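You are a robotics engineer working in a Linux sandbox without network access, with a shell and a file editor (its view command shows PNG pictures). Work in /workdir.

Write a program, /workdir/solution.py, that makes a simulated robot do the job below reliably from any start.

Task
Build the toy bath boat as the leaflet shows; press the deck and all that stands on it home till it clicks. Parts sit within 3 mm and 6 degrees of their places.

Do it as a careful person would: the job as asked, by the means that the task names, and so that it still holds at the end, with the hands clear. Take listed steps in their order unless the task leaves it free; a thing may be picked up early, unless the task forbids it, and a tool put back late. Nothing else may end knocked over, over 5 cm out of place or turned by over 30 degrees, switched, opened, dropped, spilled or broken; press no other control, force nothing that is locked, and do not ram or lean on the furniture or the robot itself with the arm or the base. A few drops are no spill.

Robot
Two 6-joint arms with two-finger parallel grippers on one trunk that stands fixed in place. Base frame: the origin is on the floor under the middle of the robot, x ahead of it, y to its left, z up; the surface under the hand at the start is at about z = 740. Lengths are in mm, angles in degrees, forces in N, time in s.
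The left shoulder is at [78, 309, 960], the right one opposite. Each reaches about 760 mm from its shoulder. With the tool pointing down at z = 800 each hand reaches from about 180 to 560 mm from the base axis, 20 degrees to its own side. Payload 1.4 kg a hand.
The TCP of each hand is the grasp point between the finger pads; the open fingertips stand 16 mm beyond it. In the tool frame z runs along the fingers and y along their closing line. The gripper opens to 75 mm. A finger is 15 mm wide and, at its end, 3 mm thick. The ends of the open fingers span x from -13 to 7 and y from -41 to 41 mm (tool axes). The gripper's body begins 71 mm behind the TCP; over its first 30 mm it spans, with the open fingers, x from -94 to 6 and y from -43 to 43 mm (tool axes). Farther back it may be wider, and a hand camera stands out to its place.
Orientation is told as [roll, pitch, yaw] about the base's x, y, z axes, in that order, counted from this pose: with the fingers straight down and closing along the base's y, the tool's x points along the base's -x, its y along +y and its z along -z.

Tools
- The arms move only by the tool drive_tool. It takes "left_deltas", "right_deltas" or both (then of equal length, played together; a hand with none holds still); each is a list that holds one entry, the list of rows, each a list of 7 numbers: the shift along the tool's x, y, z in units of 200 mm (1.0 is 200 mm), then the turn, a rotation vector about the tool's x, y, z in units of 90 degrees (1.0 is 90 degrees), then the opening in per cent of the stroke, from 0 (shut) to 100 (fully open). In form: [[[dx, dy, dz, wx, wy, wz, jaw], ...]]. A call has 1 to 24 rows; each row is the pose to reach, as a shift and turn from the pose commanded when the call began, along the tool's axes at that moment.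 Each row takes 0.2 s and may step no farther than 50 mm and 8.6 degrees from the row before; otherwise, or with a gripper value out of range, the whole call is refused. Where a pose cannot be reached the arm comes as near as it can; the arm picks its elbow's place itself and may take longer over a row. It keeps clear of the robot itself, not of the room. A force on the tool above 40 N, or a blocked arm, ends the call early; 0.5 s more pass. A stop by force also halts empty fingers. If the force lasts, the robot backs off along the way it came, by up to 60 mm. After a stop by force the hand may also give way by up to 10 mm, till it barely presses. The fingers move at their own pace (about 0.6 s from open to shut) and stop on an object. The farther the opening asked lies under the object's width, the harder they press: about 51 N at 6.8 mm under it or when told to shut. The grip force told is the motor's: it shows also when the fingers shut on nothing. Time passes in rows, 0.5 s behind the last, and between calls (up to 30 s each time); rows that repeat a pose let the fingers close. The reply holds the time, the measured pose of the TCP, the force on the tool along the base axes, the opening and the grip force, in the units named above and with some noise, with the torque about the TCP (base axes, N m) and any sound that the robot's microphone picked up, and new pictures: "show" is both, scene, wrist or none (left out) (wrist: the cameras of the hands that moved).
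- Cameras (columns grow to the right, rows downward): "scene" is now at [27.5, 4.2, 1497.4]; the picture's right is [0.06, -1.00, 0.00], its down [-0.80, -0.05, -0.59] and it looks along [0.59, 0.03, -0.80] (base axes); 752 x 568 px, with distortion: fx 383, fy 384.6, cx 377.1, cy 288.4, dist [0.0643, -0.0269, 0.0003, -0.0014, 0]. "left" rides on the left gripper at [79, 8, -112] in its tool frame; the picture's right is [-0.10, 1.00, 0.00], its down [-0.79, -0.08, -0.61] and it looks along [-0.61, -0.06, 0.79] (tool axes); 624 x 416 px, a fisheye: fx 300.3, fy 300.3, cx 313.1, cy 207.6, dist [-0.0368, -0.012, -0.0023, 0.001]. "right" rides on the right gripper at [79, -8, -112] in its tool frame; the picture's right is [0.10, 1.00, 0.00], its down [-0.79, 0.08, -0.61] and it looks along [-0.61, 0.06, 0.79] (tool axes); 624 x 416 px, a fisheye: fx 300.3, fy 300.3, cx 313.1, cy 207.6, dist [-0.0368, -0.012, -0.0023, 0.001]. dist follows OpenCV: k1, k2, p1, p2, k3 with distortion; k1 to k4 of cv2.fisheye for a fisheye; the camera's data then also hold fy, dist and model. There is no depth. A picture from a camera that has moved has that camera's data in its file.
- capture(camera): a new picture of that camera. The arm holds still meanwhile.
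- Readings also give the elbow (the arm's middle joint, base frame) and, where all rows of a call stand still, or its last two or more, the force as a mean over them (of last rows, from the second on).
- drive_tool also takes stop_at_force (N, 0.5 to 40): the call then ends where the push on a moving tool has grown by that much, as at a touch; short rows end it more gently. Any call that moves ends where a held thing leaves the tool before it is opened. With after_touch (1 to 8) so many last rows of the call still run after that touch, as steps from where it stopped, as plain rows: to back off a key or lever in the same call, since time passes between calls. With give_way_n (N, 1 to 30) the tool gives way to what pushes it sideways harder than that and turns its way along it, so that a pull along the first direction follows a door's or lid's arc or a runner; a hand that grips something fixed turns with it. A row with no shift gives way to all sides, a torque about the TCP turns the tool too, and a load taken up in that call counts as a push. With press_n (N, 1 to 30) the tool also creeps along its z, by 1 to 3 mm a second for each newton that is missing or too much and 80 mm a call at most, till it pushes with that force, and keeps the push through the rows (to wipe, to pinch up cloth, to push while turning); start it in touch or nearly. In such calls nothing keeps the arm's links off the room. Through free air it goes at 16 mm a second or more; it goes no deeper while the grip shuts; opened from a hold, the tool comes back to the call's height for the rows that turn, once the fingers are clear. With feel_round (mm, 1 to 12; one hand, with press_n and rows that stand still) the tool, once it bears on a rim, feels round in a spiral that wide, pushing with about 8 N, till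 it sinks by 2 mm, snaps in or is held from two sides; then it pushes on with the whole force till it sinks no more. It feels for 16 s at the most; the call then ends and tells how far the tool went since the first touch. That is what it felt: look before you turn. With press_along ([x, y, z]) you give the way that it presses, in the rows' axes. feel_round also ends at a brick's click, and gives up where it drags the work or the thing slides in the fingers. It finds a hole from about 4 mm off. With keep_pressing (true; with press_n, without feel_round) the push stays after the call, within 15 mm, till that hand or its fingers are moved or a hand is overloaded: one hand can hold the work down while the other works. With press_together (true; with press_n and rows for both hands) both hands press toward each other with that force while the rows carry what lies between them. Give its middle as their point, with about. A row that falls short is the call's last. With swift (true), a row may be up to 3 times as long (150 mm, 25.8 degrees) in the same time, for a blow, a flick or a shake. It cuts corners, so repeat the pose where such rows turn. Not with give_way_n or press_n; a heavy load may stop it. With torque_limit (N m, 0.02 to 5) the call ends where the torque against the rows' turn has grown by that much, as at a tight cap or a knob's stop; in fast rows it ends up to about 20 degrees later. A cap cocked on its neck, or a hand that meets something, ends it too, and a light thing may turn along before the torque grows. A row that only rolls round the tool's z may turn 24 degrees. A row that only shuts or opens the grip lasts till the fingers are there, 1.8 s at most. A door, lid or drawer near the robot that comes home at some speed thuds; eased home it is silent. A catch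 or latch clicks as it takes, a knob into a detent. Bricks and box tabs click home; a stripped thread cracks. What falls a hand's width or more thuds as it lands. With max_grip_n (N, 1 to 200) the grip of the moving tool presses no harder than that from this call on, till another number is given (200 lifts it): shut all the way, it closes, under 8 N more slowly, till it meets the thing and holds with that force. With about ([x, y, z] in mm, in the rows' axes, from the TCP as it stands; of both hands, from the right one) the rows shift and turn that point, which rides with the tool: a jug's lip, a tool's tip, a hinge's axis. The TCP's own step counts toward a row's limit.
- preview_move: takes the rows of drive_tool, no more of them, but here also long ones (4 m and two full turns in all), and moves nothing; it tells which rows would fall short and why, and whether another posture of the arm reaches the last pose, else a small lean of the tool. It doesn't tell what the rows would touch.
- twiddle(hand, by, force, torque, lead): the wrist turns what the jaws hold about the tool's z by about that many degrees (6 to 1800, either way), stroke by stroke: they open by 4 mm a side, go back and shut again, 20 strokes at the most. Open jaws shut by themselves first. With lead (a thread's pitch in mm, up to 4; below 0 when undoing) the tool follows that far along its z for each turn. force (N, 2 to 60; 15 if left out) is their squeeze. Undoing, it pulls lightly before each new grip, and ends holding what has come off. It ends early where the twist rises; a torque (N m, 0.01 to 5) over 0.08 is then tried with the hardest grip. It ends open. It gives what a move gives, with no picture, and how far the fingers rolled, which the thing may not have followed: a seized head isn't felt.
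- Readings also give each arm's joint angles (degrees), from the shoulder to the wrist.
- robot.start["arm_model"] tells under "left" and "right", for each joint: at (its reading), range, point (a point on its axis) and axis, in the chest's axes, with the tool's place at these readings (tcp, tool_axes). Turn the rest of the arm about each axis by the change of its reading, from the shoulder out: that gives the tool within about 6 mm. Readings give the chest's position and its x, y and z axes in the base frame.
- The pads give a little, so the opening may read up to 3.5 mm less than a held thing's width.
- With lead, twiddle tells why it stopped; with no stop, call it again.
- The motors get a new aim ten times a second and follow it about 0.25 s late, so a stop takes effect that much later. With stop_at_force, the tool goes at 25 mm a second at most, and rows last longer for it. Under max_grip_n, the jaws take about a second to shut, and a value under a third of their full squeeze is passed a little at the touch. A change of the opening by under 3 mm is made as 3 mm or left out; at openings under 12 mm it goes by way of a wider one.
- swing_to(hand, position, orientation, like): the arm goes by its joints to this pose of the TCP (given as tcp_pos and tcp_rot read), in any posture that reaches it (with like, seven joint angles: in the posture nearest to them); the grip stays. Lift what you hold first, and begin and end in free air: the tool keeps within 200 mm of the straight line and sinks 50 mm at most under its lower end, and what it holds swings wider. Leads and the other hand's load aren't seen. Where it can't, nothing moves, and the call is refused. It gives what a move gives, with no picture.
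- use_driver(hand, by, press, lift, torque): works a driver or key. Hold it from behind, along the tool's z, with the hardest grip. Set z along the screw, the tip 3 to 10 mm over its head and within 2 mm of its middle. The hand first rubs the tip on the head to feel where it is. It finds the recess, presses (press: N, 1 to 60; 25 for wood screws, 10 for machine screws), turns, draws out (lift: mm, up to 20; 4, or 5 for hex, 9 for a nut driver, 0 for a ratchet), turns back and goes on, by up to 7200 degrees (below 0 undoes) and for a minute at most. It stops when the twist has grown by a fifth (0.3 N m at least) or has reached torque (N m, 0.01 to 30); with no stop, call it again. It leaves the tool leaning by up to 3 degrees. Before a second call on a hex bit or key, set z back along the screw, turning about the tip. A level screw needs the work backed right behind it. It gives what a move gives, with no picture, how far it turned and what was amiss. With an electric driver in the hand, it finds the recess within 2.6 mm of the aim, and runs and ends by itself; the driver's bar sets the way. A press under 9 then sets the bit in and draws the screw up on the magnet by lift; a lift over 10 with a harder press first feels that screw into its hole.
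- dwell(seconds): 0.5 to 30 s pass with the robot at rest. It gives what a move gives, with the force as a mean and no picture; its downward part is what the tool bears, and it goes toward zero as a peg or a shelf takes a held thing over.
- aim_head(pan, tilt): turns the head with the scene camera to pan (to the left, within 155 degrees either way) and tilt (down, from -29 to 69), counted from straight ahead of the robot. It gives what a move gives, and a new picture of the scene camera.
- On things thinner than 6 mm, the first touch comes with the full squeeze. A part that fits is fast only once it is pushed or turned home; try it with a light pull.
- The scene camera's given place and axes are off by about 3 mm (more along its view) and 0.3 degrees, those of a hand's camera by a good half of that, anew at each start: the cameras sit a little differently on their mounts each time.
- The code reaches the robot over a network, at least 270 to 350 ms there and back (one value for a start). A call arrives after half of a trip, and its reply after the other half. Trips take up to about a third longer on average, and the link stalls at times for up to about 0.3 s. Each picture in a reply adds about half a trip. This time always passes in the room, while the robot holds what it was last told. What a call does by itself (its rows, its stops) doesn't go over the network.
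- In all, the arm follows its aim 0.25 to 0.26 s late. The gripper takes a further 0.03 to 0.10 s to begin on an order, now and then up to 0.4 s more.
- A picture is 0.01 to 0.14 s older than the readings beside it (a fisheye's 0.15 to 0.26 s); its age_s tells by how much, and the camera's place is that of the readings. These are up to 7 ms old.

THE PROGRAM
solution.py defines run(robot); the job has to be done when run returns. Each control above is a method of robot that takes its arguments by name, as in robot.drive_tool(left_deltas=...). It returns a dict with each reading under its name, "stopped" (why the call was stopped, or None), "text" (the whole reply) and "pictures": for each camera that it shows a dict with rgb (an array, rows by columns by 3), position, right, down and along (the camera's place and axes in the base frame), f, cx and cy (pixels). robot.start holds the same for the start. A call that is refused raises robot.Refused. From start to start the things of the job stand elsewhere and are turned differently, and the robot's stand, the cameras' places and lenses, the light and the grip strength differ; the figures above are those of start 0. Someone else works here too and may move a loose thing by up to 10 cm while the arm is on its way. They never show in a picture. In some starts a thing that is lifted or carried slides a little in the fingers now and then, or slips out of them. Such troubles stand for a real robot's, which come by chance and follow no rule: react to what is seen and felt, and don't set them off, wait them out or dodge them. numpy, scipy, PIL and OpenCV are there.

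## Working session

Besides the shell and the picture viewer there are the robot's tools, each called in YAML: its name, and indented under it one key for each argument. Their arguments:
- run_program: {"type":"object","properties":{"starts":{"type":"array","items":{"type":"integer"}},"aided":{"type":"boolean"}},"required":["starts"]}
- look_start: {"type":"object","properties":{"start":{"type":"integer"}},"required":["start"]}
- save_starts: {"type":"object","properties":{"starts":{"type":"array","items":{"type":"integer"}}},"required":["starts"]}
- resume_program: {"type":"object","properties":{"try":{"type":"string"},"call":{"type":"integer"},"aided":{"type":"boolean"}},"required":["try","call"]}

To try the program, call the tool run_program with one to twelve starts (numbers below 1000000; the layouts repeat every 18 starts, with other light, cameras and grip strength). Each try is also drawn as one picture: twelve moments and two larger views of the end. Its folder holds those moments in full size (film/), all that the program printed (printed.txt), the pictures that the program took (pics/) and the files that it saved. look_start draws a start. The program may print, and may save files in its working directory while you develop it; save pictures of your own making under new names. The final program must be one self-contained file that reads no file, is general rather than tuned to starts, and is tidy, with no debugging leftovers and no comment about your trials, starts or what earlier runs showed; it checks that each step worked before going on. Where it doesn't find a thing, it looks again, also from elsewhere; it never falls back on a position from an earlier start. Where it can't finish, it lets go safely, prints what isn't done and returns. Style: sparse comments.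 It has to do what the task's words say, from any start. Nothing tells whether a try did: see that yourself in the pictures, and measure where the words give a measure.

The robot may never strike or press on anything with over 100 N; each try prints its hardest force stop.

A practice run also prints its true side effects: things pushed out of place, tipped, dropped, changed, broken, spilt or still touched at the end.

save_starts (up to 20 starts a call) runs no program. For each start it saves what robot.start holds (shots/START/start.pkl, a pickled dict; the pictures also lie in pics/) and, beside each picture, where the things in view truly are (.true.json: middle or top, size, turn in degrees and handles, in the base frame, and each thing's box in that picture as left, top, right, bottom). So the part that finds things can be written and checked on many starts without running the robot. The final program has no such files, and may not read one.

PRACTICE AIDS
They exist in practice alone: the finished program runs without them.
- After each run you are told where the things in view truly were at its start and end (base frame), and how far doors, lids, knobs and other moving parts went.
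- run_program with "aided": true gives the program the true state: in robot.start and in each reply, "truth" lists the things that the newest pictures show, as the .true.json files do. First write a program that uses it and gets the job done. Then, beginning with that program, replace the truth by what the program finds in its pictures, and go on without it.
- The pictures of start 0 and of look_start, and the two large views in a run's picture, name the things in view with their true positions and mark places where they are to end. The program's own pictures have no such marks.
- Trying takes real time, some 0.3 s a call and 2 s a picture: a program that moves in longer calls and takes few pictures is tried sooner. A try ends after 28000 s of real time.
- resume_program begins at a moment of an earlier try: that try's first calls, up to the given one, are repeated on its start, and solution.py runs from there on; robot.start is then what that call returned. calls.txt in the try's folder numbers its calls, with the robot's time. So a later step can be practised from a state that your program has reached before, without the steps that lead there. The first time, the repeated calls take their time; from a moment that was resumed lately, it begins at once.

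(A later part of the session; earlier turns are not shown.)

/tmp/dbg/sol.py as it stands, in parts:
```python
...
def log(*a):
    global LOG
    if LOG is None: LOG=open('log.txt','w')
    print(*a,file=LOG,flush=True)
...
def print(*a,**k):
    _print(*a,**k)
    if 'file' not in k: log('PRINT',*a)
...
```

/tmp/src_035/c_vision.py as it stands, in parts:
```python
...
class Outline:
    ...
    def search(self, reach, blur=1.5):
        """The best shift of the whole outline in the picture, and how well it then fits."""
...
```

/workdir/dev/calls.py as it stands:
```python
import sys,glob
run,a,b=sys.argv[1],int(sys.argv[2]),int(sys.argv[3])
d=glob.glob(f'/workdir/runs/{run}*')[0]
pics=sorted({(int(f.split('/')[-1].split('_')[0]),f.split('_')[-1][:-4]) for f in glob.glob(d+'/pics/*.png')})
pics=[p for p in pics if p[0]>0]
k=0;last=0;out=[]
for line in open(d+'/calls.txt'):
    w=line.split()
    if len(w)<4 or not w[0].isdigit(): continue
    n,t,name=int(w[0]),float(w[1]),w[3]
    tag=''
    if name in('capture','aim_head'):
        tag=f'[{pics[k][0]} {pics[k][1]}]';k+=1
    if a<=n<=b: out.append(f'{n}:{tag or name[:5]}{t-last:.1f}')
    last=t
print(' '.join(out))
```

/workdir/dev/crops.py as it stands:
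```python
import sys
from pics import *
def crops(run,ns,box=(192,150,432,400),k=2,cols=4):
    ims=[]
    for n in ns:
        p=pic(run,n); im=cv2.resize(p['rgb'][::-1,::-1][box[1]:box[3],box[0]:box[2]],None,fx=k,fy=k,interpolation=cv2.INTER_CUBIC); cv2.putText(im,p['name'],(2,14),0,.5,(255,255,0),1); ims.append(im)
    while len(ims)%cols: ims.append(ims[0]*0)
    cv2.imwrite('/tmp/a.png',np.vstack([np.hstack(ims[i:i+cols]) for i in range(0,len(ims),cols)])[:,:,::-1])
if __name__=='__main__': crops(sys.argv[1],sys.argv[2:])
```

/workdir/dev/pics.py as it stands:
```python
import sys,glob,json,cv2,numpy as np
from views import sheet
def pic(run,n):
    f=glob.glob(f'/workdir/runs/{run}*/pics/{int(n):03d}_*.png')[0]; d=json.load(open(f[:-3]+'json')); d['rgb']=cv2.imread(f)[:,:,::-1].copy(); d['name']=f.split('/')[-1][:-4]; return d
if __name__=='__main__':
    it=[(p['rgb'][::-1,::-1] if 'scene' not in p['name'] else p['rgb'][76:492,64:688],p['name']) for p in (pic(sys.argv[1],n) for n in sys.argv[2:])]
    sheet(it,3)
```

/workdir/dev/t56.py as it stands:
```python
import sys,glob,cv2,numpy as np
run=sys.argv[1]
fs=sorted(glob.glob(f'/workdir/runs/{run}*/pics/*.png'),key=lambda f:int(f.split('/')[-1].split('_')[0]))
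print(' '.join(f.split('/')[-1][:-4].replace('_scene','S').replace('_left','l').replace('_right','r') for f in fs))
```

```bash
cd /workdir && cat src/g_rig.py
```

```text
# ---------------------------------------------------------------- moving and looking

LEAD = np.r_[9.0, 9.0, 12.0, np.radians([1.5, 1.5, 1.5])]
HOVER = 35.0


class Setback(Exception):
    """Something did not go as planned; the job takes stock and tries again."""


class Rig:
    def __init__(self, robot):
        self.robot, self.belief = robot, Belief()
        self.arms = [Arm(name, self.belief) for name in HANDS]
        self.head = Frame(np.eye(4), Frame(np.eye(4)), self.belief, self.belief.grow(spread(2, 2, 3.5, 0.3, 0.3, 0.3)))
        self.parts = [Part(kind, self.belief) for kind in ["hull"] + [step.kind for step in STEPS.values()] + ["board"]]
        self.hull, self.board = self.parts[0], self.parts[-1]
        self.snaps, self.pops, self.leaning = 0, 0, False
        self.note(robot.start)
        for arm in self.arms:
            arm.aim = arm.reading
            arm.mount.base = inv(arm.aim) @ camera_pose(robot.start["pictures"][arm.name])

    @property
    def known(self):
        return [part for part in self.parts if all(p.state != "lost" for p in self.parts if p.frame in part.frame.chain())]

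    def carried(self, part):
        """A part and all that is fitted on it."""
        return [other for other in self.parts if part.frame in other.frame.chain()]

    def belied(self, part, least=SEEN):
        """Whether the last picture should have shown a part, with what is fitted on it, and did not."""
        return sum((other.support - least) * other.edges for other in self.carried(part) if other.support is not None) < 0

    def note(self, reply):
        for arm in self.arms:
            arm.read(reading_pose(reply, arm.name))
            arm.width, arm.force = reply[arm.name + "_grip_width"], np.array(reply[arm.name + "_ft_force"])
            arm.angles = list(reply[arm.name + "_joint angles"])
        heard = "".join(line for line in reply.get("text", "").splitlines() if line.startswith("heard"))
        self.snaps, self.pops = self.snaps + heard.count("snap") + heard.count("click"), self.pops + heard.count("pop")
        self.leaning = "leant on" in reply.get("text", "")

    def drive(self, arm, aims, mm=40.0, degrees=7.0):
        """Plays commanded poses, in steps of at most that size, and slowly enough for the joints' offsets to keep up."""
        path, offsets = [arm.aim], [arm.offsets(arm.nearest(T)) for T in [arm.aim] + aims]
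        for aim, change in zip(aims, np.abs(np.diff(offsets, axis=0)).max(1)):
            path += between(path[-1], aim, mm, degrees, change / 0.65)
        for first in range(1, len(path), 24):
            steps, lead = [inv(arm.aim) @ T for T in path[first:first + 24]], gap(arm.aim, arm.reading)
            rows = [np.r_[T[:3, 3] / 200, np.degrees(rotvec(T[:3, :3])) / 90, arm.jaw / OPEN * 100].tolist() for T in steps]
            reply = self.robot.drive_tool(**{arm.name + "_deltas": [rows]}, max_grip_n=arm.squeeze, show="none")
            self.note(reply)
            arm.aim, arm.parked = path[first:first + 24][-1], False
            if reply["stopped"] or "out of reach" in reply["text"]:
                arm.aim, arm.adrift = arm.reading if reply["stopped"] else nudge(arm.reading, lead), True
                raise Setback(f"the {arm.name} arm stopped: {reply['stopped'] or 'out of reach'}")

    def set_jaws(self, arm, width, squeeze=None):
        arm.jaw, arm.squeeze = min(width, OPEN), squeeze or arm.squeeze
        for _ in range(4):
            before = arm.width
            with contextlib.suppress(Setback):
                self.drive(arm, [arm.aim] * 3)
                if abs(arm.width - before) < 0.4 or abs(arm.width - arm.jaw) < 1.5:
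                    break

    def regain(self, arm):
        """After a stop only an absolute move tells again which pose is commanded."""
        if arm.adrift:
            turned = Rotation.from_matrix(arm.aim[:3, :3] @ TOOL_DOWN).as_euler("xyz", degrees=True)
            with contextlib.suppress(self.robot.Refused):
                reply = self.robot.swing_to(hand=arm.name, position=arm.aim[:3, 3].tolist(), orientation=turned.tolist(), like=arm.angles)
                self.note(reply)
                arm.adrift = bool(reply["stopped"])

    def glide(self, arm, T, mm=15.0):
        """A short straight move to a true pose."""
        self.drive(arm, [arm.as_read(step) for step in between(arm.hand.T, T, mm, 5)], mm + 10)

    def lift(self, arm, height=HOVER):
        self.glide(arm, shifted(arm.hand.T, UP * height), 8)
        self.regain(arm)

    def settle(self, arm, T, tolerance=0.7, span=25.0, height=1.5, tries=8):
        """Corrects for the joints' friction until the tool, and what lies within span of it, is at T."""
        target = arm.as_read(T)
        for k in range(tries + 1):
            error = gap(target, arm.reading)
            miss = max(np.linalg.norm(error[:2]), abs(error[2]) * tolerance / height, np.linalg.norm(error[3:]) * span)
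            if miss < tolerance * (1 + 0.08 * k) or k == tries or self.leaning:
                return miss
            lead = gap(arm.aim, target)
            lead = np.clip(lead + 0.6 * error, -LEAD, LEAD) if k or (np.abs(lead) < LEAD).all() else np.zeros(6)
            self.drive(arm, [arm.forward(arm.nearest(nudge(target, lead)))])

    def lower(self, arm, T):
        """Goes straight down toward T until it is there or something holds the tool up."""
        target, stalls = arm.as_read(T), 0
        for _ in range(120):
            error, height = gap(target, arm.reading), arm.reading[2, 3]
            if -error[2] < 0.3 or height - arm.aim[2, 3] > (9 if stalls >= 2 else 17) or self.leaning:
                return
            step = np.r_[0.5 * error[:2], -min(2.0, 1.2 - error[2]), 0.3 * error[3:]]
            self.drive(arm, [arm.forward(arm.nearest(nudge(arm.aim, step)))])
            stalls = stalls + 1 if height - arm.reading[2, 3] < 0.25 * -step[2] else 0

    def press(self, arm, force):
        self.drive(arm, [arm.pushing(arm.reading, -UP * force)] * 2, 6, 2)

    def room(self, arm, T, limit, width=None, load=None, without=()):
        """The gap, up to the limit, between the arm with its hand at T and its load (shape, pose in the hand) and the parts."""
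        movers = [(arm.shape(width), T)] + ([(load[0], T @ load[1])] if load else [])
        limit, forearm = min(limit, platform_gap(T) - 8), arm.forearm(T)
        for part in self.known:
            if part.state != "held" and part not in without:
                there = part.T
                limit = part.shape.distance(apply(inv(there), forearm), limit + LINK_RADIUS) - LINK_RADIUS
                for shape, place in movers:
                    limit = clearance(shape, place, part.shape, there, limit)
        return limit

    def raised(self, arm, T, height, load):
        points = arm.shape().extremes if load is None else np.r_[arm.shape().extremes, apply(load[1], load[0].extremes)]
        for _ in range(2):
            T = arm.forward(arm.nearest(shifted(T, UP * max(0.0, TABLE + height - apply(T, points)[:, 2].min()))))
        return T

    def travel(self, arm, goal):
        """With the other arm aside, goes up, across by the joints and down, as low as the parts allow."""
        for other in self.arms:
            if other is not arm:
                self.park(other)
        self._travel(arm, goal)

    def _travel(self, arm, goal):
        load = (arm.load.shape, arm.load.frame.T) if arm.load else None
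        routes, blind = [], len(self.known) < len(self.parts)
        for height in (45, 80, 125, 175, 210)[2 * blind:]:
            qa, qb = (arm.nearest(self.raised(arm, T, height, load)) for T in (arm.hand.T, goal))
            n = int(np.ceil(np.abs((qb - qa) * [1.6, 1.4, 1, 1, 1, 1]).max() / 6 + 1e-6))
            over = [self.raised(arm, arm.forward(qa + (qb - qa) * k / n), height, load) for k in range(n + 1)]
            up, down = between(arm.hand.T, over[0], 25, 5), between(over[-1], goal, 25, 5)
            room = min(min(self.room(arm, T, 18, load=load) for T in over), min(self.room(arm, T, 2, load=load) for T in up + down) + 16)
            routes.append((room, up + over[1:] + down))
            if room >= 17.9:
                break
        self.drive(arm, [arm.as_read(T) for T in max(routes, key=lambda route: route[0])[1]], 48, 7.4)

    def park(self, arm):
        if not arm.parked:
            self._travel(arm, pose((200, 520 * arm.side, 985), rot("z", 58 * arm.side) @ TOOL_DOWN))
            self.regain(arm)
            arm.parked = True

    def view(self, arm=None):
        """A new picture from an arm's camera, or from the head's."""
        camera = arm.name if arm else "scene"
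        picture = self.robot.capture(camera=camera)["pictures"][camera]
        if arm:
            arm.read(camera_pose(picture) @ inv(arm.mount.base))
        else:
            self.head.parent.base = camera_pose(picture)
        return View(picture, arm.mount if arm else self.head, [Body(a.shape(camera=a is not arm), a.hand) for a in self.arms])

    def calibrate_mount(self, arm):
        """Finds the camera's place on the hand from the outline of the open fingers."""
        view = self.view(arm)
        view.blockers = []
        fingers = Body(gripper(round(arm.width, 1), arm.side, body=False, camera=False), arm.hand)
        _, self.belief.P = self.belief.fit([(view, fingers)], reaches=(10, 6, 4, 2, 2))

    def match(self, view, parts=None):
        """Fits parts to a picture; each one's support then tells whether it was where expected (None: not in sight)."""
        belief, bodies, close = self.belief, self.known, view.lens.fisheye
        prior, eye = belief.x.copy(), view.frame.world()[:3, 3]
        for part in parts or bodies:
            part.support = None
        outlines = [Outline(view, part, bodies) for part in parts or bodies if not close or np.linalg.norm(part.middle - eye) < 600]
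        outlines = [outline for outline in outlines if outline.trust.sum() >= 5]
        shifts = []
        for outline in outlines:
            reach = min(3 * belief.doubt(view, outline.body) + 3, 70)
            shift, score = outline.search(reach, 2.0 if reach > 12 else 1.0)
            if score > (0.4 if outline.trust.mean() > 0.7 else 0.2):
                shifts.append((outline, shift))
        if shifts:
            belief.slide(shifts, prior)
        seen = [outline.body for outline in outlines]
        for reaches in ((5, 3) if close else (2.5, 2), (2,)):
            if seen:
                outlines, P = belief.fit([(view, part) for part in seen], bodies, reaches, prior)
                for outline in outlines:
                    outline.body.support, outline.body.edges = outline.support(), outline.trust.sum()
                seen = [part for part in seen if part.support > SEEN]
        if seen:
            belief.P = P
        else:
            belief.x = prior

    def allow_slide(self, view, part):
        """Lets a held part lie elsewhere in the fingers if the picture is then clearly better explained."""
        belief, before, supports = self.belief, part.frame.T, []
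        A = lever(before[:3, 3] - part.grasp.pad)
        x, P, slide = belief.x, belief.P, A @ spread(1.5, 0.1, 3, 0.3, 5, 0.3) @ A.T
        for share in (0, 1):
            belief.x, belief.P = x.copy(), P.copy()
            part.frame.loosen(share * slide)
            self.match(view, [part])
            supports.append(part.support or 0.0)
        belief.x, belief.P = x, P
        if supports[1] > supports[0] + 0.12:
            part.frame.loosen(slide)

    def follow_wheels(self, view, axle):
        """The axle spins freely in its notches; takes the turn of its paddles that suits the picture."""
        def support(T):
            axle.frame.base = T
            return Outline(view, axle, self.known).match(2).support()

        axle.frame.base = max([axle.frame.base @ pose(R=rot("y", a)) for a in range(-20, 25, 5)], key=support)
        axle.frame.loosen(spread(0.1, 0.5, 0, 0, 3, 0))
        self.match(view, [axle])

    def look(self, arm):
        """Takes in a picture of a hand's camera; if nothing in it is where expected, another one, trusting the arm less."""
        for again in (True, False):
            view = self.view(arm)
            if arm.load:
                self.allow_slide(view, arm.load)
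            x, P = self.belief.x.copy(), self.belief.P.copy()
            self.match(view)
            supports = [part.support for part in self.known if part.support is not None and part.state != "held"]
            if not again or max(supports, default=1) > 0.5:
                break
            self.belief.x, self.belief.P = x, P
            self.belief.fade(arm.rest, 1.0, spread(5, 5, 5, 1.2, 1.2, 1.2))
        for part in self.known:
            if part.kind == "axle" and part.state == "fitted" and part.support is not None and part.support < 0.6:
                self.follow_wheels(view, part)
            elif part.state == "loose":
                part.frame.loosen(on_table(0.15, 0.15))
        return view
```

```bash
cd /workdir/dev && head -3 ../runs/045_start317/calls.txt | cut -c1-600; python calls.py 045_start317 1 2000 | tr ' ' '\n' | grep -n "" | sed -n '1,3p'; python calls.py 045_start317 1 2000 | grep -o "[0-9]*:\[932 right\].*\[1009 right\][0-9.]*" | cut -c1-1500
```

```text
1 0.2 s capture
2 0.8 s capture
3 2.5 s aim_head
1:1:[1
2:left]0.2
3:2:[2
879:[932 right]0.3 880:drive2.5 881:drive5.4 882:drive1.0 883:[936 right]0.4 884:drive1.9 885:drive1.5 886:drive1.1 887:drive1.0 888:drive1.1 889:[942 right]0.4 890:drive1.9 891:drive1.0 892:drive1.1 893:drive1.1 894:drive1.0 895:drive1.1 896:drive1.1 897:drive1.1 898:drive1.0 899:drive1.0 900:drive1.1 901:drive1.1 902:drive1.0 903:drive1.5 904:drive1.6 905:drive1.7 906:drive2.7 907:drive1.6 908:[961 right]0.4 909:drive1.9 910:[963 right]0.3 911:drive2.0 912:drive1.4 913:drive1.1 914:drive1.1 915:[968 right]0.3 916:drive1.8 917:drive1.1 918:drive1.0 919:drive1.1 920:drive1.1 921:drive1.1 922:drive1.1 923:drive1.1 924:drive1.0 925:drive1.5 926:drive1.6 927:drive1.7 928:drive2.7 929:drive1.6 930:drive1.1 931:[985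 right]0.3 932:drive1.8 933:drive1.5 934:drive1.1 935:[989 right]0.4 936:drive1.9 937:drive1.1 938:drive1.0 939:drive1.1 940:drive1.1 941:drive1.0 942:drive1.1 943:drive1.0 944:drive1.5 945:drive1.7 946:drive1.6 947:drive2.7 948:drive1.7 949:drive1.0 950:[1004 right]0.4 951:drive1.9 952:drive1.5 953:drive1.0 954:drive1.1 955:[1009 right]0.3
```

```bash
cd /workdir && cat > dev/t60.py <<'E'
import glob,re,collections,numpy as np
rows=collections.defaultdict(list)
for f in sorted(glob.glob('/workdir/runs/0[1-9]*/log.txt')):
    run=f.split('/')[-2]
    if run[:3] in('010','011','012','013','014','015','031','032','042','043') or int(run[:3])<16: continue
    name=None
    for l in open(f):
        if l.startswith('FIT'): name=l[4:].strip(); tries=[]; last=None; cur=None
        elif name and l.startswith('  look') and 'held' in l:
            m=re.search(r'true-est \[(.*?)\] tilt (\d+)',l)
            last=(np.array(m.group(1).split(),float),int(m.group(2))) if m else None
        elif name and l.startswith('  lower'):
            m=re.search(r'at\[(.*?)\]',l); at=np.array(m.group(1).split(),float)
            tries.append((last,at))
        elif name and (l.startswith('DONE') or l.startswith('PRINT')):
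            rows[name].append((run,tries,l[:4])); name=None
for name,R in rows.items():
    if name in('axle','deck'): continue
    n=[len(t) for _,t,_ in R]
    print(name,'fits',len(R),'tries',collections.Counter(n).most_common(),'tilts',sorted(collections.Counter(t[0][0][1] for _,t,_ in R if t and t[0][0]).items()))
for run,t,e in rows['roof']:
    print(run,e,[(l and l[1],at[:3].tolist()) for l,at in t])
E
python dev/t60.py | cut -c1-220
```

```text
ballast fits 44 tries [(1, 38), (2, 5), (0, 1)] tilts [(0, 39), (1, 3), (3, 1)]
port bollard fits 42 tries [(1, 42)] tilts [(0, 17), (1, 23), (2, 2)]
starboard bollard fits 53 tries [(1, 39), (0, 13), (2, 1)] tilts [(0, 23), (1, 15), (2, 1), (6, 1)]
lower ring fits 40 tries [(1, 40)] tilts [(0, 17), (1, 21), (2, 2)]
upper ring fits 40 tries [(1, 40)] tilts [(0, 27), (1, 13)]
cabin fits 40 tries [(1, 38), (2, 2)] tilts [(0, 14), (1, 26)]
aft stack fits 40 tries [(1, 40)] tilts [(0, 19), (1, 18), (2, 3)]
fore stack fits 40 tries [(1, 38), (0, 1), (2, 1)] tilts [(0, 27), (1, 10), (2, 2)]
wheelhouse fits 39 tries [(1, 38), (2, 1)] tilts [(0, 30), (1, 9)]
roof fits 39 tries [(1, 37), (2, 2)] tilts [(0, 2), (1, 18), (2, 9), (3, 8), (4, 2)]
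beacon fits 39 tries [(1, 39)] tilts [(0, 19), (1, 19), (2, 1)]
mast fits 39 tries [(1, 39)] tilts [(0, 20), (1, 18), (2, 1)]
pennant fits 39 tries [(1, 38), (2, 1)] tilts [(0, 26), (1, 13)]
016_start10 DONE [(1, [0.2, -0.5, 0.5])]
016_start11 DONE [(1, [0.3, -0.4, 0.7])]
016_start2 DONE [(1, [-0.6, 0.0, -0.3])]
018_start1 DONE [(1, [-0.3, -0.4, 4.4])]
018_start12 DONE [(1, [-0.8, 0.5, 4.3])]
018_start13 DONE [(1, [-0.3, -0.6, 0.5])]
018_start14 DONE [(1, [-0.1, -0.2, 0.6])]
018_start15 DONE [(1, [-0.2, -0.3, 2.2])]
018_start16 DONE [(1, [0.1, -0.3, -0.1])]
018_start5 DONE [(2, [-0.3, -0.3, 5.3])]
018_start6 DONE [(1, [-0.6, 0.4, 3.3]), (2, [-0.8, 1.0, -1.6])]
018_start7 DONE [(4, [0.5, -0.1, 2.0])]
018_start9 DONE [(1, [0.7, -0.8, 0.1])]
020_start36 DONE [(1, [-0.1, -1.1, 0.2])]
020_start38 DONE [(1, [-0.1, 0.1, 0.2])]
020_start39 DONE [(1, [0.0, 0.7, 4.1])]
020_start40 DONE [(2, [-0.5, 0.2, 5.1])]
020_start42 DONE [(2, [-0.5, 1.0, 3.5])]
020_start44 DONE [(3, [0.0, 0.0, 0.4])]
020_start46 DONE [(2, [-0.5, -0.9, 0.4])]
020_start47 DONE [(4, [0.0, -0.3, 1.2])]
020_start48 DONE [(2, [0.5, -0.2, 2.6])]
020_start51 DONE [(0, [-0.7, 0.1, 4.1])]
020_start53 DONE [(2, [-0.3, 0.8, -0.1])]
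022_start54 DONE [(3, [0.1, -0.4, 0.0])]
022_start55 DONE [(3, [0.3, -0.4, 1.6])]
022_start57 DONE [(3, [0.3, -0.4, 2.0])]
022_start58 DONE [(2, [0.1, 0.2, 0.9])]
022_start59 DONE [(2, [-0.6, -0.3, 0.6])]
022_start60 DONE [(2, [-0.1, 0.4, 3.5])]
022_start61 DONE [(1, [-0.7, 0.2, 0.1])]
022_start62 DONE [(3, [-0.2, -0.1, 1.6])]
022_start63 DONE [(1, [-0.1, -0.8, 0.6])]
022_start67 DONE [(1, [-0.7, -0.3, 1.0])]
022_start69 DONE [(3, [-0.1, 0.1, 0.9])]
022_start70 DONE [(3, [0.6, -0.9, 1.0])]
025_start201 DONE [(0, [-0.2, -0.6, 2.1])]
026_start201 DONE [(1, [-0.1, 0.2, 0.2])]
046_start317 DONE [(3, [0.5, 0.6, 5.6]), (3, [0.3, 0.2, 1.8])]
```

```bash
cd /workdir/dev && python t56.py 046_start317 | tr ' ' '\n' | awk '{n=$0+0; if (n>=860 && n<=960) printf "%s ", $0}'; echo; python calls.py 046_start317 825 885 | tr ' ' '\n' | grep -A1 "\[" | tr '\n' ' '; ls ../runs/046_start317/ov | sed -n '1,400p' | awk '{n=$0+0; if (n>=825 && n<=885) printf "%s ", $0}'; cat ov.py; cat loc.py; sed -n 1,70p ../src/e_parts.py
```

```text
873l 876S 878r 880r 884r 891r 895r 900r 913r 917r 936r 939S 941r 943r 946r 955r 959r 
825:[878 right]0.3 -- 827:[880 right]0.3 -- 831:[884 right]0.3 -- 838:[891 right]0.4 -- 842:[895 right]0.3 -- 847:[900 right]0.4 -- 860:[913 right]0.4 -- 864:[917 right]0.4 -- 882:[936 right]0.4 -- 885:[939 scene]0.4 0825.jpg 0827.jpg 0831.jpg 0838.jpg 0842.jpg 0847.jpg 0860.jpg 0864.jpg 0882.jpg 0885.jpg import sys,cv2,numpy as np,glob
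from views import sheet
run=glob.glob('/workdir/runs/'+sys.argv[1]+'*')[0]; box=eval(sys.argv[2]); it=[]
for n in sys.argv[3:]:
    im=cv2.imread(f'{run}/ov/{int(n):04d}.jpg')[:,:,::-1]
    it.append((im[box[1]:box[3],box[0]:box[2]] if box else im,n))
sheet(it,max(1,min(len(it),1900//it[0][0].shape[1])))
import sys; sys.path.insert(0,'/workdir'); import json,glob,os
from fake import *
def load(f):
    p=json.load(open(f[:-4]+'.json')); p['rgb']=cv2.imread(f)[:,:,::-1].copy(); return p
def localize(view,frame,bodies,reach=40):
    b=frame.belief; prior=b.x.copy(); sh=[]
    for body in bodies:
        o=Outline(view,body,bodies)
        if o.trust.sum()>8:
            s,sc=o.search(reach,2.0)
            if sc>0.4: sh.append((o,s))
    b.slide(sh,prior)
    ol,P=b.fit([(view,o.body) for o,_ in sh],bodies,(6,4,2),prior)
    ol=[o for o in ol if o.support()>.4]
    ol,P=b.fit([(view,o.body) for o in ol],bodies,(3,2),prior)
    return ol
if __name__=='__main__':
    run=glob.glob('/workdir/runs/'+sys.argv[1])[0]; s=int(run.split('start')[1])%18; hand=sys.argv[2]; last=int(sys.argv[3]); skip=sys.argv[4:]
    job=world(s); arm=job.rig.arms[HANDS.index(hand)]
    bodies=[Body(p.shape,Frame(p.T)) for p in job.rig.known if p.kind not in skip+['pennant','board']]
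    mount=inv(arm.reading)@camera_pose(job.rig.robot.start['pictures'][hand])
    np.set_printoptions(precision=2,suppress=True,linewidth=190)
    for f in sorted(glob.glob(f'{run}/pics/*_{hand}.png'),key=lambda f:int(os.path.basename(f).split('_')[0])):
        n=int(os.path.basename(f).split('_')[0])
        if n>last: break
        p=load(f); b=Belief(); T=camera_pose(p)@inv(mount); H=Frame(T,None,b,b.grow(spread(15,15,15,5,5,5)))
        v=View(p,Frame(mount,H),[Body(gripper(70,arm.side),H)])
        try: ol=localize(v,H,bodies)
        except Exception as e: solution._print(n,'fail'); continue
        q=arm.joints(T); solution._print(n,len(ol),q.round(),'dq',arm.joints(H.T)-q,'gap',gap(H.T,T)*[1,1,1,57.3,57.3,57.3])


# ---------------------------------------------------------------- the parts and their places

X_AXIS, Y_AXIS = np.eye(3)[:2]
DEEP, SHORT = (0.0, 0.0, 5.5), (0.4, 0.0, 10.5)
# Points on the pads that may meet a hold, with what they cost; with the pads' very corners, a finger may graze the table.
CORNERS = ((4.9, 0.0, 14.0), (-4.7, 0.0, 13.4))
PAD_POINTS = {DEEP: 0.0, SHORT: 0.4, (3.2, 0.0, 12.0): 1.2, (-3.5, 0.0, 11.5): 1.2, (0.4, 0.0, 13.0): 2.5, CORNERS[0]: 5.0, CORNERS[1]: 5.0}

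# A hold: its middle, the line the jaws close along (None round the part's z), its width and what it costs.
Hold = collections.namedtuple("Hold", "middle axis width cost")
# A kind of part: how many turns about z look alike (0: all), its pad point for fitting, and its holds, that for fitting first.
Kind = collections.namedtuple("Kind", "symmetry pad holds")
KINDS = {
    "hull": Kind(1, DEEP, [Hold((x, 0, 30), Y_AXIS, 58, abs(x) / 60) for x in (0, -40, 32, -80)] + [Hold((-100.8, 0, 33), X_AXIS, 3, 3)]),
    "ballast": Kind(2, SHORT, [Hold((0, 0, 13.5), Y_AXIS, 22, 0), Hold((0, 0, 11), X_AXIS, 40, 0.3)]),
    "axle": Kind(2, SHORT, [Hold((0, y, 0), X_AXIS, 5, 0) for y in (8, -8, 0)] + [Hold((0, y, 12), Y_AXIS, 14, 2) for y in (38, -38)]),
    "deck": Kind(1, SHORT, [Hold((-12, 0, 18.8), Y_AXIS, 28.4, 0), Hold((-10, 0, 10), Y_AXIS, 58, 0.2), Hold((-17.1, 0, 18.4), X_AXIS, 66.4, 0.8),
                            Hold((-79.5, 0, 28), None, 11.4, 4)]),
    "bollard": Kind(0, DEEP, [Hold((0, 0, 13), None, 15, 0)]),
    "ring": Kind(0, SHORT, [Hold((0, 0, 6.6), None, 32, 0)]),
    "cabin": Kind(1, DEEP, [Hold((0, 0, 22), Y_AXIS, 40, 0), Hold((24.2, 0, 33.5), X_AXIS, 15.8, 2), Hold((-4.1, 0, 33.5), None, 9.8, 4)]),
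    "stack": Kind(0, DEEP, [Hold((0, 0, 35), None, 18, 0.5), Hold((0, 0, 24), None, 18, 0), Hold((0, 0, 6), None, 18, 1.5)]),
    "wheelhouse": Kind(1, DEEP, [Hold((0, 0, 19), Y_AXIS, 36, 0), Hold((0, 0, 17), X_AXIS, 26, 0), Hold((0, 0, 16), UP, 32, 3)]),
    "roof": Kind(2, SHORT, [Hold((0, 0, 6.6), Y_AXIS, 44, 0), Hold((0, 0, 6.6), X_AXIS, 30, 0), Hold((0, 0, 16), None, 5.6, 3)]),
    "beacon": Kind(0, SHORT, [Hold((0, 0, 8.3), None, 15, 0)]),
    "mast": Kind(0, DEEP, [Hold((0, 0, 46), None, 9.4, 0)]),
    "pennant": Kind(1, DEEP, [Hold((0, 0, 14), None, 12, 0), Hold((0, 0, 10.5), UP, 21, 0)]),
    "board": Kind(2, None, []),
}

REVERSIBLE = ("ballast", "axle", "ring")
APT_TO_LIE = ("stack", "wheelhouse", "pennant")
MAST_PEGS = ((-40.5, 0, 9.8), (40.5, 0, 9.8))

# A step of the leaflet: the part, the step it stands on, its place there, the height at which it first meets that, whether it clicks.
Step = collections.namedtuple("Step", "kind on place entry clicks")
STEPS = {
    "ballast": Step("ballast", "hull", (28.2, 0, 3.6), 6.0, False),
    "axle": Step("axle", "hull", (-14.1, 0, 28.9), 13.6, False),
    "deck": Step("deck", "hull", (0, 0, 32.7), 8.0, True),
    "port bollard": Step("bollard", "deck", (42.2, 16.1, 12.8), 6.6, True),
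    "starboard bollard": Step("bollard", "deck", (42.2, -16.1, 12.8), 6.6, True),
    "lower ring": Step("ring", "deck", (-79.5, 0, 12.8), 20.8, False),
    "upper ring": Step("ring", "deck", (-79.5, 0, 21.9), 11.7, False),
    "cabin": Step("cabin", "deck", (-17.1, 0, 12.8), 8.0, True),
    "aft stack": Step("stack", "cabin", (-28.2, 0, 28.1), 8.0, True),
    "fore stack": Step("stack", "cabin", (-4.1, 0, 28.1), 8.0, True),
    "wheelhouse": Step("wheelhouse", "cabin", (24.2, 0, 28.1), 7.7, True),
    "roof": Step("roof", "wheelhouse", (0, 0, 25.9), 6.1, True),
    "beacon": Step("beacon", "roof", (0, 0, 10.8), 8.2, True),
    "mast": Step("mast", "deck", (72.4, 0, 12.8), 10.6, True),
    "pennant": Step("pennant", "mast", (0, 0, 80.4), 9.6, True),
}

# A grasp: the tool's pose in the part's axes, and the hold it uses.
Grasp = collections.namedtuple("Grasp", "T hold pad cost")


def grasp(hold, closing, approach, pad, cost=0.0):
    R = np.c_[np.cross(closing, approach), closing, approach]
    return Grasp(pose(hold.middle - R @ pad, R), hold, pad, cost + hold.cost)


def likenesses(kind):
    n = KINDS[kind].symmetry or 24
    return [pose(R=rot("z", 360 * k / n)) for k in range(n)]
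```

```bash
cd /workdir/dev && python crops.py 046_start317 891 895 900 936 && python - <<'E'
from crops import *
crops('046_start317',[891,895,900,936],box=(242,180,382,300),k=5,cols=2)
a=cv2.imread('/tmp/a.png')
ov=[]
for n in (838,847):
    im=cv2.imread(f'/workdir/runs/046_start317/ov/{n:04d}.jpg')[360:600,484:764]
    ov.append(cv2.resize(im,(700,600),interpolation=cv2.INTER_CUBIC))
cv2.imwrite('/tmp/a.png',np.vstack([a,np.hstack(ov)]))
E
```

```text
(no output)
```

View /tmp/a.png

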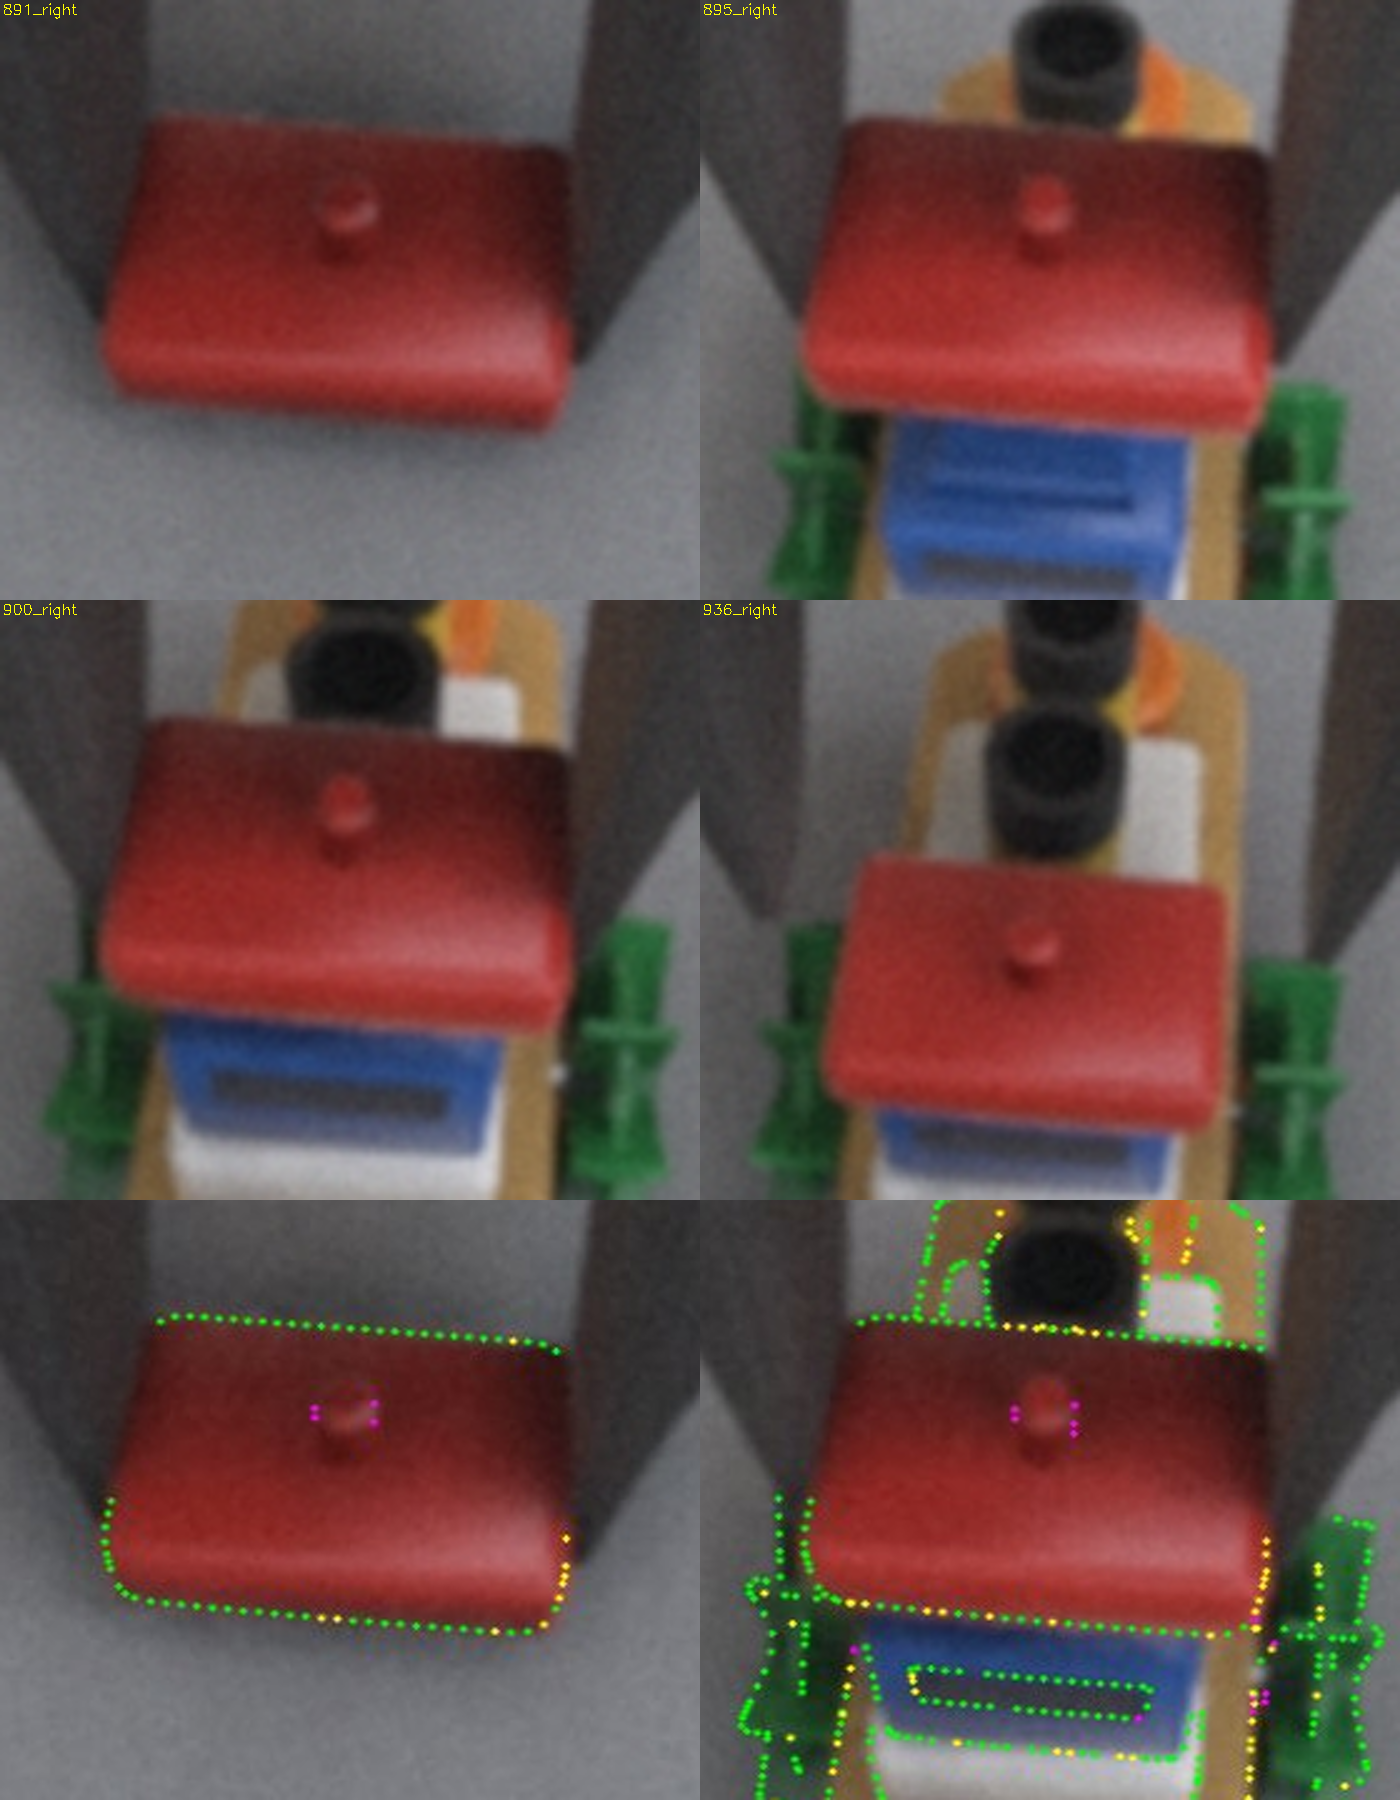

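```bash
cd /workdir/dev && python calls.py 046_start317 847 882; echo; python calls.py 045_start317 955 1035 ; echo; python calls.py 045_start317 1035 1460 | cut -c1-4200; cd .. ; cat > solution.py <<'E'
import numpy as np
def show(robot, r, tag):
    c = robot.capture(camera="right")
    t = [(t['name'], t['centre'], t['tilt'], t['yaw']) for t in c.get('truth', []) if t['name'] in ('red roof', 'blue wheelhouse')]
    print(tag, r['right_tcp_pos'], r['right_ft_force'], [l for l in r.get('text', '').splitlines() if l.startswith('heard')], t)
def run(robot):
    show(robot, robot.start, 'start')
    for k in range(4):
        r = robot.drive_tool(right_deltas=[[[0, 0, 0.02, 0, 0, 0, 0], [0, 0, 0.04, 0, 0, 0, 0], [0, 0, 0.04, 0, 0, 0, 0]]], show="none")
        show(robot, r, k)
E
```

```text
847:[900 right]0.4 848:drive1.8 849:drive1.1 850:drive1.0 851:drive1.1 852:drive1.1 853:drive1.0 854:drive1.1 855:drive1.4 856:drive1.7 857:drive2.1 858:drive1.7 859:drive1.0 860:[913 right]0.4 861:drive1.8 862:drive1.5 863:drive1.0 864:[917 right]0.4 865:drive1.8 866:drive1.1 867:drive1.0 868:drive1.1 869:drive1.1 870:drive1.1 871:drive1.0 872:drive1.1 873:drive1.0 874:drive1.1 875:drive1.3 876:drive1.6 877:drive1.7 878:drive1.6 879:drive3.1 880:drive1.7 881:drive1.8 882:[936 right]0.4

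955:[1009 right]0.3 956:drive1.8 957:drive1.1 958:drive1.1 959:drive1.0 960:drive1.1 961:drive1.0 962:drive1.1 963:drive1.0 964:drive1.1 965:drive1.1 966:drive1.0 967:drive1.1 968:drive1.0 969:drive1.1 970:drive1.3 971:drive1.6 972:drive2.1 973:drive1.4 974:drive1.2 975:[1029 right]0.4 976:drive1.8 977:drive1.5 978:drive1.1 979:drive1.0 980:drive1.1 981:[1035 right]0.3 982:drive2.0 983:drive1.0 984:drive1.1 985:drive1.0 986:drive1.1 987:drive1.1 988:drive1.0 989:drive1.1 990:drive1.0 991:drive1.1 992:drive1.1 993:drive1.5 994:drive1.6 995:drive1.7 996:drive1.7 997:drive3.1 998:drive1.7 999:[1054 right]0.3 1000:drive1.8 1001:[1056 right]0.4 1002:drive1.8 1003:drive1.4 1004:drive1.1 1005:drive1.0 1006:[1061 right]0.4 1007:drive1.8 1008:drive1.0 1009:drive1.1 1010:drive1.1 1011:drive1.0 1012:drive1.1 1013:drive1.0 1014:drive1.1 1015:drive1.1 1016:drive1.0 1017:drive1.1 1018:drive1.1 1019:drive1.0 1020:drive1.1 1021:drive1.1 1022:drive1.4 1023:drive1.7 1024:drive1.7 1025:drive2.6 1026:drive1.7 1027:drive1.7 1028:drive3.6 1029:[1084 right]0.3 1030:drive2.4 1031:drive1.1 1032:drive1.1 1033:drive1.0 1034:drive1.1 1035:drive1.1

1035:drive1.1 1036:drive1.6 1037:drive1.9 1038:[1093 right]0.4 1039:drive6.4 1040:drive1.2 1041:[1096 scene]0.3 1042:drive6.6 1043:drive1.3 1044:[1099 right]0.3 1045:drive2.7 1046:[1101 right]0.4 1047:drive1.8 1048:drive1.1 1049:[1104 right]0.4 1050:drive2.0 1051:drive1.0 1052:drive2.2 1053:drive1.5 1054:[1109 right]0.3 1055:drive2.5 1056:drive4.3 1057:drive1.1 1058:[1113 right]0.3 1059:drive1.8 1060:drive1.5 1061:drive1.0 1062:[1117 right]0.4 1063:drive1.8 1064:drive1.1 1065:drive1.0 1066:drive1.1 1067:drive1.1 1068:drive1.0 1069:drive1.1 1070:drive1.0 1071:drive1.1 1072:drive1.0 1073:drive1.6 1074:drive1.6 1075:drive1.7 1076:drive1.6 1077:drive3.1 1078:drive1.7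 1079:[1134 right]0.4 1080:drive1.9 1081:[1136 right]0.3 1082:drive1.9 1083:drive1.5 1084:drive1.0 1085:drive1.1 1086:[1141 right]0.3 1087:drive2.0 1088:drive1.1 1089:drive1.1 1090:drive1.0 1091:drive1.1 1092:drive1.0 1093:drive1.1 1094:drive1.1 1095:drive1.0 1096:drive1.2 1097:drive1.0 1098:drive1.1 1099:drive1.0 1100:drive1.1 1101:drive1.0 1102:drive1.3 1103:drive1.7 1104:drive1.7 1105:drive2.4 1106:drive1.7 1107:[1163 right]0.4 1108:drive1.8 1109:[1165 right]0.3 1110:drive1.8 1111:drive1.5 1112:drive1.1 1113:[1169 right]0.3 1114:drive1.9 1115:drive1.0 1116:drive1.1 1117:drive1.1 1118:drive1.0 1119:drive1.1 1120:drive1.0 1121:drive1.1 1122:drive1.0 1123:drive1.1 1124:drive1.1 1125:drive1.0 1126:drive1.3 1127:drive1.6 1128:drive1.7 1129:drive2.5 1130:drive1.7 1131:[1187 right]0.3 1132:drive1.7 1133:[1189 right]0.4 1134:drive1.8 1135:drive1.4 1136:drive1.1 1137:[1193 right]0.4 1138:drive1.7 1139:drive1.0 1140:drive1.1 1141:drive1.1 1142:drive1.1 1143:drive1.0 1144:drive1.1 1145:drive1.0 1146:drive1.1 1147:drive1.0 1148:drive1.3 1149:drive1.7 1150:drive2.0 1151:drive1.5 1152:drive1.0 1153:[1209 right]0.4 1154:drive1.8 1155:drive1.4 1156:drive1.1 1157:drive1.1 1158:[1214 right]0.3 1159:drive1.8 1160:drive1.0 1161:drive1.1 1162:drive1.1 1163:drive1.0 1164:drive1.1 1165:drive1.1 1166:drive1.2 1167:drive1.0 1168:drive1.0 1169:drive1.1 1170:drive1.6 1171:drive1.6 1172:drive1.7 1173:drive2.5 1174:drive1.7 1175:[1231 right]0.3 1176:drive1.8 1177:[1233 right]0.3 1178:drive1.8 1179:drive1.4 1180:drive1.1 1181:[1237 right]0.4 1182:drive1.7 1183:drive1.1 1184:drive1.1 1185:drive1.1 1186:drive1.0 1187:drive1.1 1188:drive1.1 1189:drive1.0 1190:drive1.5 1191:drive1.6 1192:drive2.1 1193:drive1.5 1194:drive1.6 1195:drive3.4 1196:[1253 right]0.4 1197:drive2.4 1198:drive1.1 1199:drive1.0 1200:drive1.3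 1201:drive1.0 1202:drive1.1 1203:drive1.0 1204:drive1.7 1205:drive1.9 1206:[1263 right]0.3 1207:drive6.5 1208:drive1.1 1209:[1266 scene]0.3 1210:drive6.6 1211:drive1.2 1212:[1269 right]0.4 1213:drive2.8 1214:[1271 right]0.3 1215:drive1.9 1216:drive1.2 1217:[1274 right]0.4 1218:drive2.1 1219:drive1.0 1220:drive1.1 1221:drive1.6 1222:drive1.5 1223:[1280 right]0.4 1224:drive2.4 1225:drive3.9 1226:drive1.1 1227:[1284 right]0.3 1228:drive1.9 1229:drive1.4 1230:drive1.1 1231:drive1.1 1232:[1289 right]0.3 1233:drive1.8 1234:drive1.2 1235:drive1.0 1236:drive1.1 1237:drive1.0 1238:drive1.1 1239:drive1.0 1240:drive1.1 1241:drive1.0 1242:drive1.1 1243:drive1.1 1244:drive1.0 1245:drive1.3 1246:drive1.7 1247:drive1.6 1248:drive2.7 1249:drive1.6 1250:[1307 right]0.4 1251:drive1.7 1252:[1309 right]0.4 1253:drive1.9 1254:drive1.5 1255:drive1.0 1256:[1313 right]0.4 1257:drive1.8 1258:drive1.1 1259:drive1.1 1260:drive1.1 1261:drive1.0 1262:drive1.1 1263:drive1.0 1264:drive1.1 1265:drive1.1 1266:drive1.4 1267:drive1.7 1268:drive1.7 1269:drive1.6 1270:drive3.1 1271:drive1.7 1272:[1329 right]0.3 1273:drive1.8 1274:[1331 right]0.3 1275:drive1.8 1276:drive1.5 1277:drive1.0 1278:[1335 right]0.4 1279:drive1.8 1280:drive1.0 1281:drive1.1 1282:drive1.2 1283:drive1.0 1284:drive1.1 1285:drive1.1 1286:drive1.0 1287:drive1.3 1288:drive1.6 1289:drive1.7 1290:drive2.4 1291:drive1.7 1292:[1350 right]0.3 1293:drive1.8 1294:[1352 right]0.4 1295:drive1.7 1296:drive1.5 1297:drive1.1 1298:[1356 right]0.3 1299:drive1.8 1300:drive1.1 1301:drive1.1 1302:drive1.0 1303:drive1.1 1304:drive1.1 1305:drive1.0 1306:drive1.5 1307:drive1.6 1308:drive2.1 1309:drive1.4 1310:drive1.1 1311:[1369 right]0.3 1312:drive1.8 1313:drive1.5 1314:dr
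```

resume_program:
  try: "045_start317"
  call: 905
  aided: true

```text
start 317: the program ran to its end; ended at 1531 s after 9 calls; force stops 0; side effects: boat roof is still touched; picture: runs/047_start317/film.png
truly, at the start (base frame, mm): red boat hull middle [463.0, 33.0, 760.0], turned -93.0 degrees; steel ballast block middle [360.0, 85.0, 749.0], turned 120.0 degrees; green paddle axle middle [673.0, 21.0, 765.0], turned -130.0 degrees; orange life ring middle [334.0, 306.0, 744.0], turned 9.0 degrees; orange life ring middle [556.0, 299.0, 744.0], turned 119.0 degrees; beige boat deck middle [554.0, 82.0, 757.0], turned -86.0 degrees; black bollard middle [411.0, 237.0, 748.0], turned -168.0 degrees; black bollard middle [310.0, 93.0, 748.0], turned 116.0 degrees; white cabin middle [309.0, -63.0, 758.0], turned -46.0 degrees; blue wheelhouse middle [465.0, 217.0, 753.0], turned 149.0 degrees; red roof middle [410.0, -138.0, 749.0], turned 161.0 degrees; green beacon middle [367.0, -316.0, 749.0], turned -77.0 degrees; white mast middle [604.0, -132.0, 795.0], turned -70.0 degrees; blue pennant middle [509.0, -227.0, 744.0], turned 30.0 degrees; yellow smokestack middle [335.0, -266.0, 749.0], turned 109.0 degrees; yellow smokestack middle [466.0, -148.0, 749.0], turned 112.0 degrees
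truly, at the end (base frame, mm): red boat hull middle [330.0, -2.0, 760.0], turned -180.0 degrees; steel ballast block middle [303.0, -2.0, 753.0], turned -180.0 degrees; green paddle axle middle [345.0, -2.0, 769.0], turned -180.0 degrees; orange life ring middle [410.0, -3.0, 791.0], turned 58.0 degrees; orange life ring middle [410.0, -3.0, 800.0], turned 60.0 degrees; beige boat deck middle [330.0, -3.0, 790.0], turned 180.0 degrees; black bollard middle [289.0, 13.0, 794.0], turned -69.0 degrees; black bollard middle [289.0, -19.0, 794.0], turned -127.0 degrees; white cabin middle [348.0, -3.0, 804.0], turned 180.0 degrees; blue wheelhouse middle [324.0, -3.0, 830.0], turned -180.0 degrees; red roof middle [324.0, -3.0, 850.0], turned -180.0 degrees; green beacon middle [367.0, -316.0, 749.0], turned -77.0 degrees; blue pennant middle [509.0, -227.0, 744.0], turned 30.0 degrees; yellow smokestack middle [352.0, -3.0, 834.0], turned -174.0 degrees; yellow smokestack middle [376.0, -3.0, 834.0], turned -162.0 degrees; peg board middle [618.0, -169.0, 750.0], turned -70.0 degrees
start [332.6, -18.5, 860.0] [1.0, 1.7, 18.1] [] [('blue wheelhouse', [324.0, -3.0, 830.0], 0, -180.0), ('red roof', [323.0, -2.0, 851.0], 5, -180.0)]
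0 [332.5, -18.5, 859.9] [2.1, 2.0, 21.7] [] [('blue wheelhouse', [324.0, -3.0, 830.0], 0, -180.0), ('red roof', [323.0, -2.0, 851.0], 5, -180.0)]
1 [332.8, -19.0, 859.7] [-2.4, -1.7, 23.5] [] [('blue wheelhouse', [324.0, -3.0, 830.0], 0, -180.0), ('red roof', [323.0, -3.0, 851.0], 4, 180.0)]
2 [332.4, -18.8, 858.9] [-0.4, -0.4, 27.1] [] [('blue wheelhouse', [324.0, -3.0, 830.0], 0, -180.0), ('red roof', [323.0, -2.0, 851.0], 3, 180.0)]
3 [331.0, -19.9, 856.4] [0.2, -0.8, 29.9] ['heard: snap'] [('blue wheelhouse', [324.0, -3.0, 830.0], 0, -180.0), ('red roof', [324.0, -3.0, 850.0], 1, -180.0)]
```

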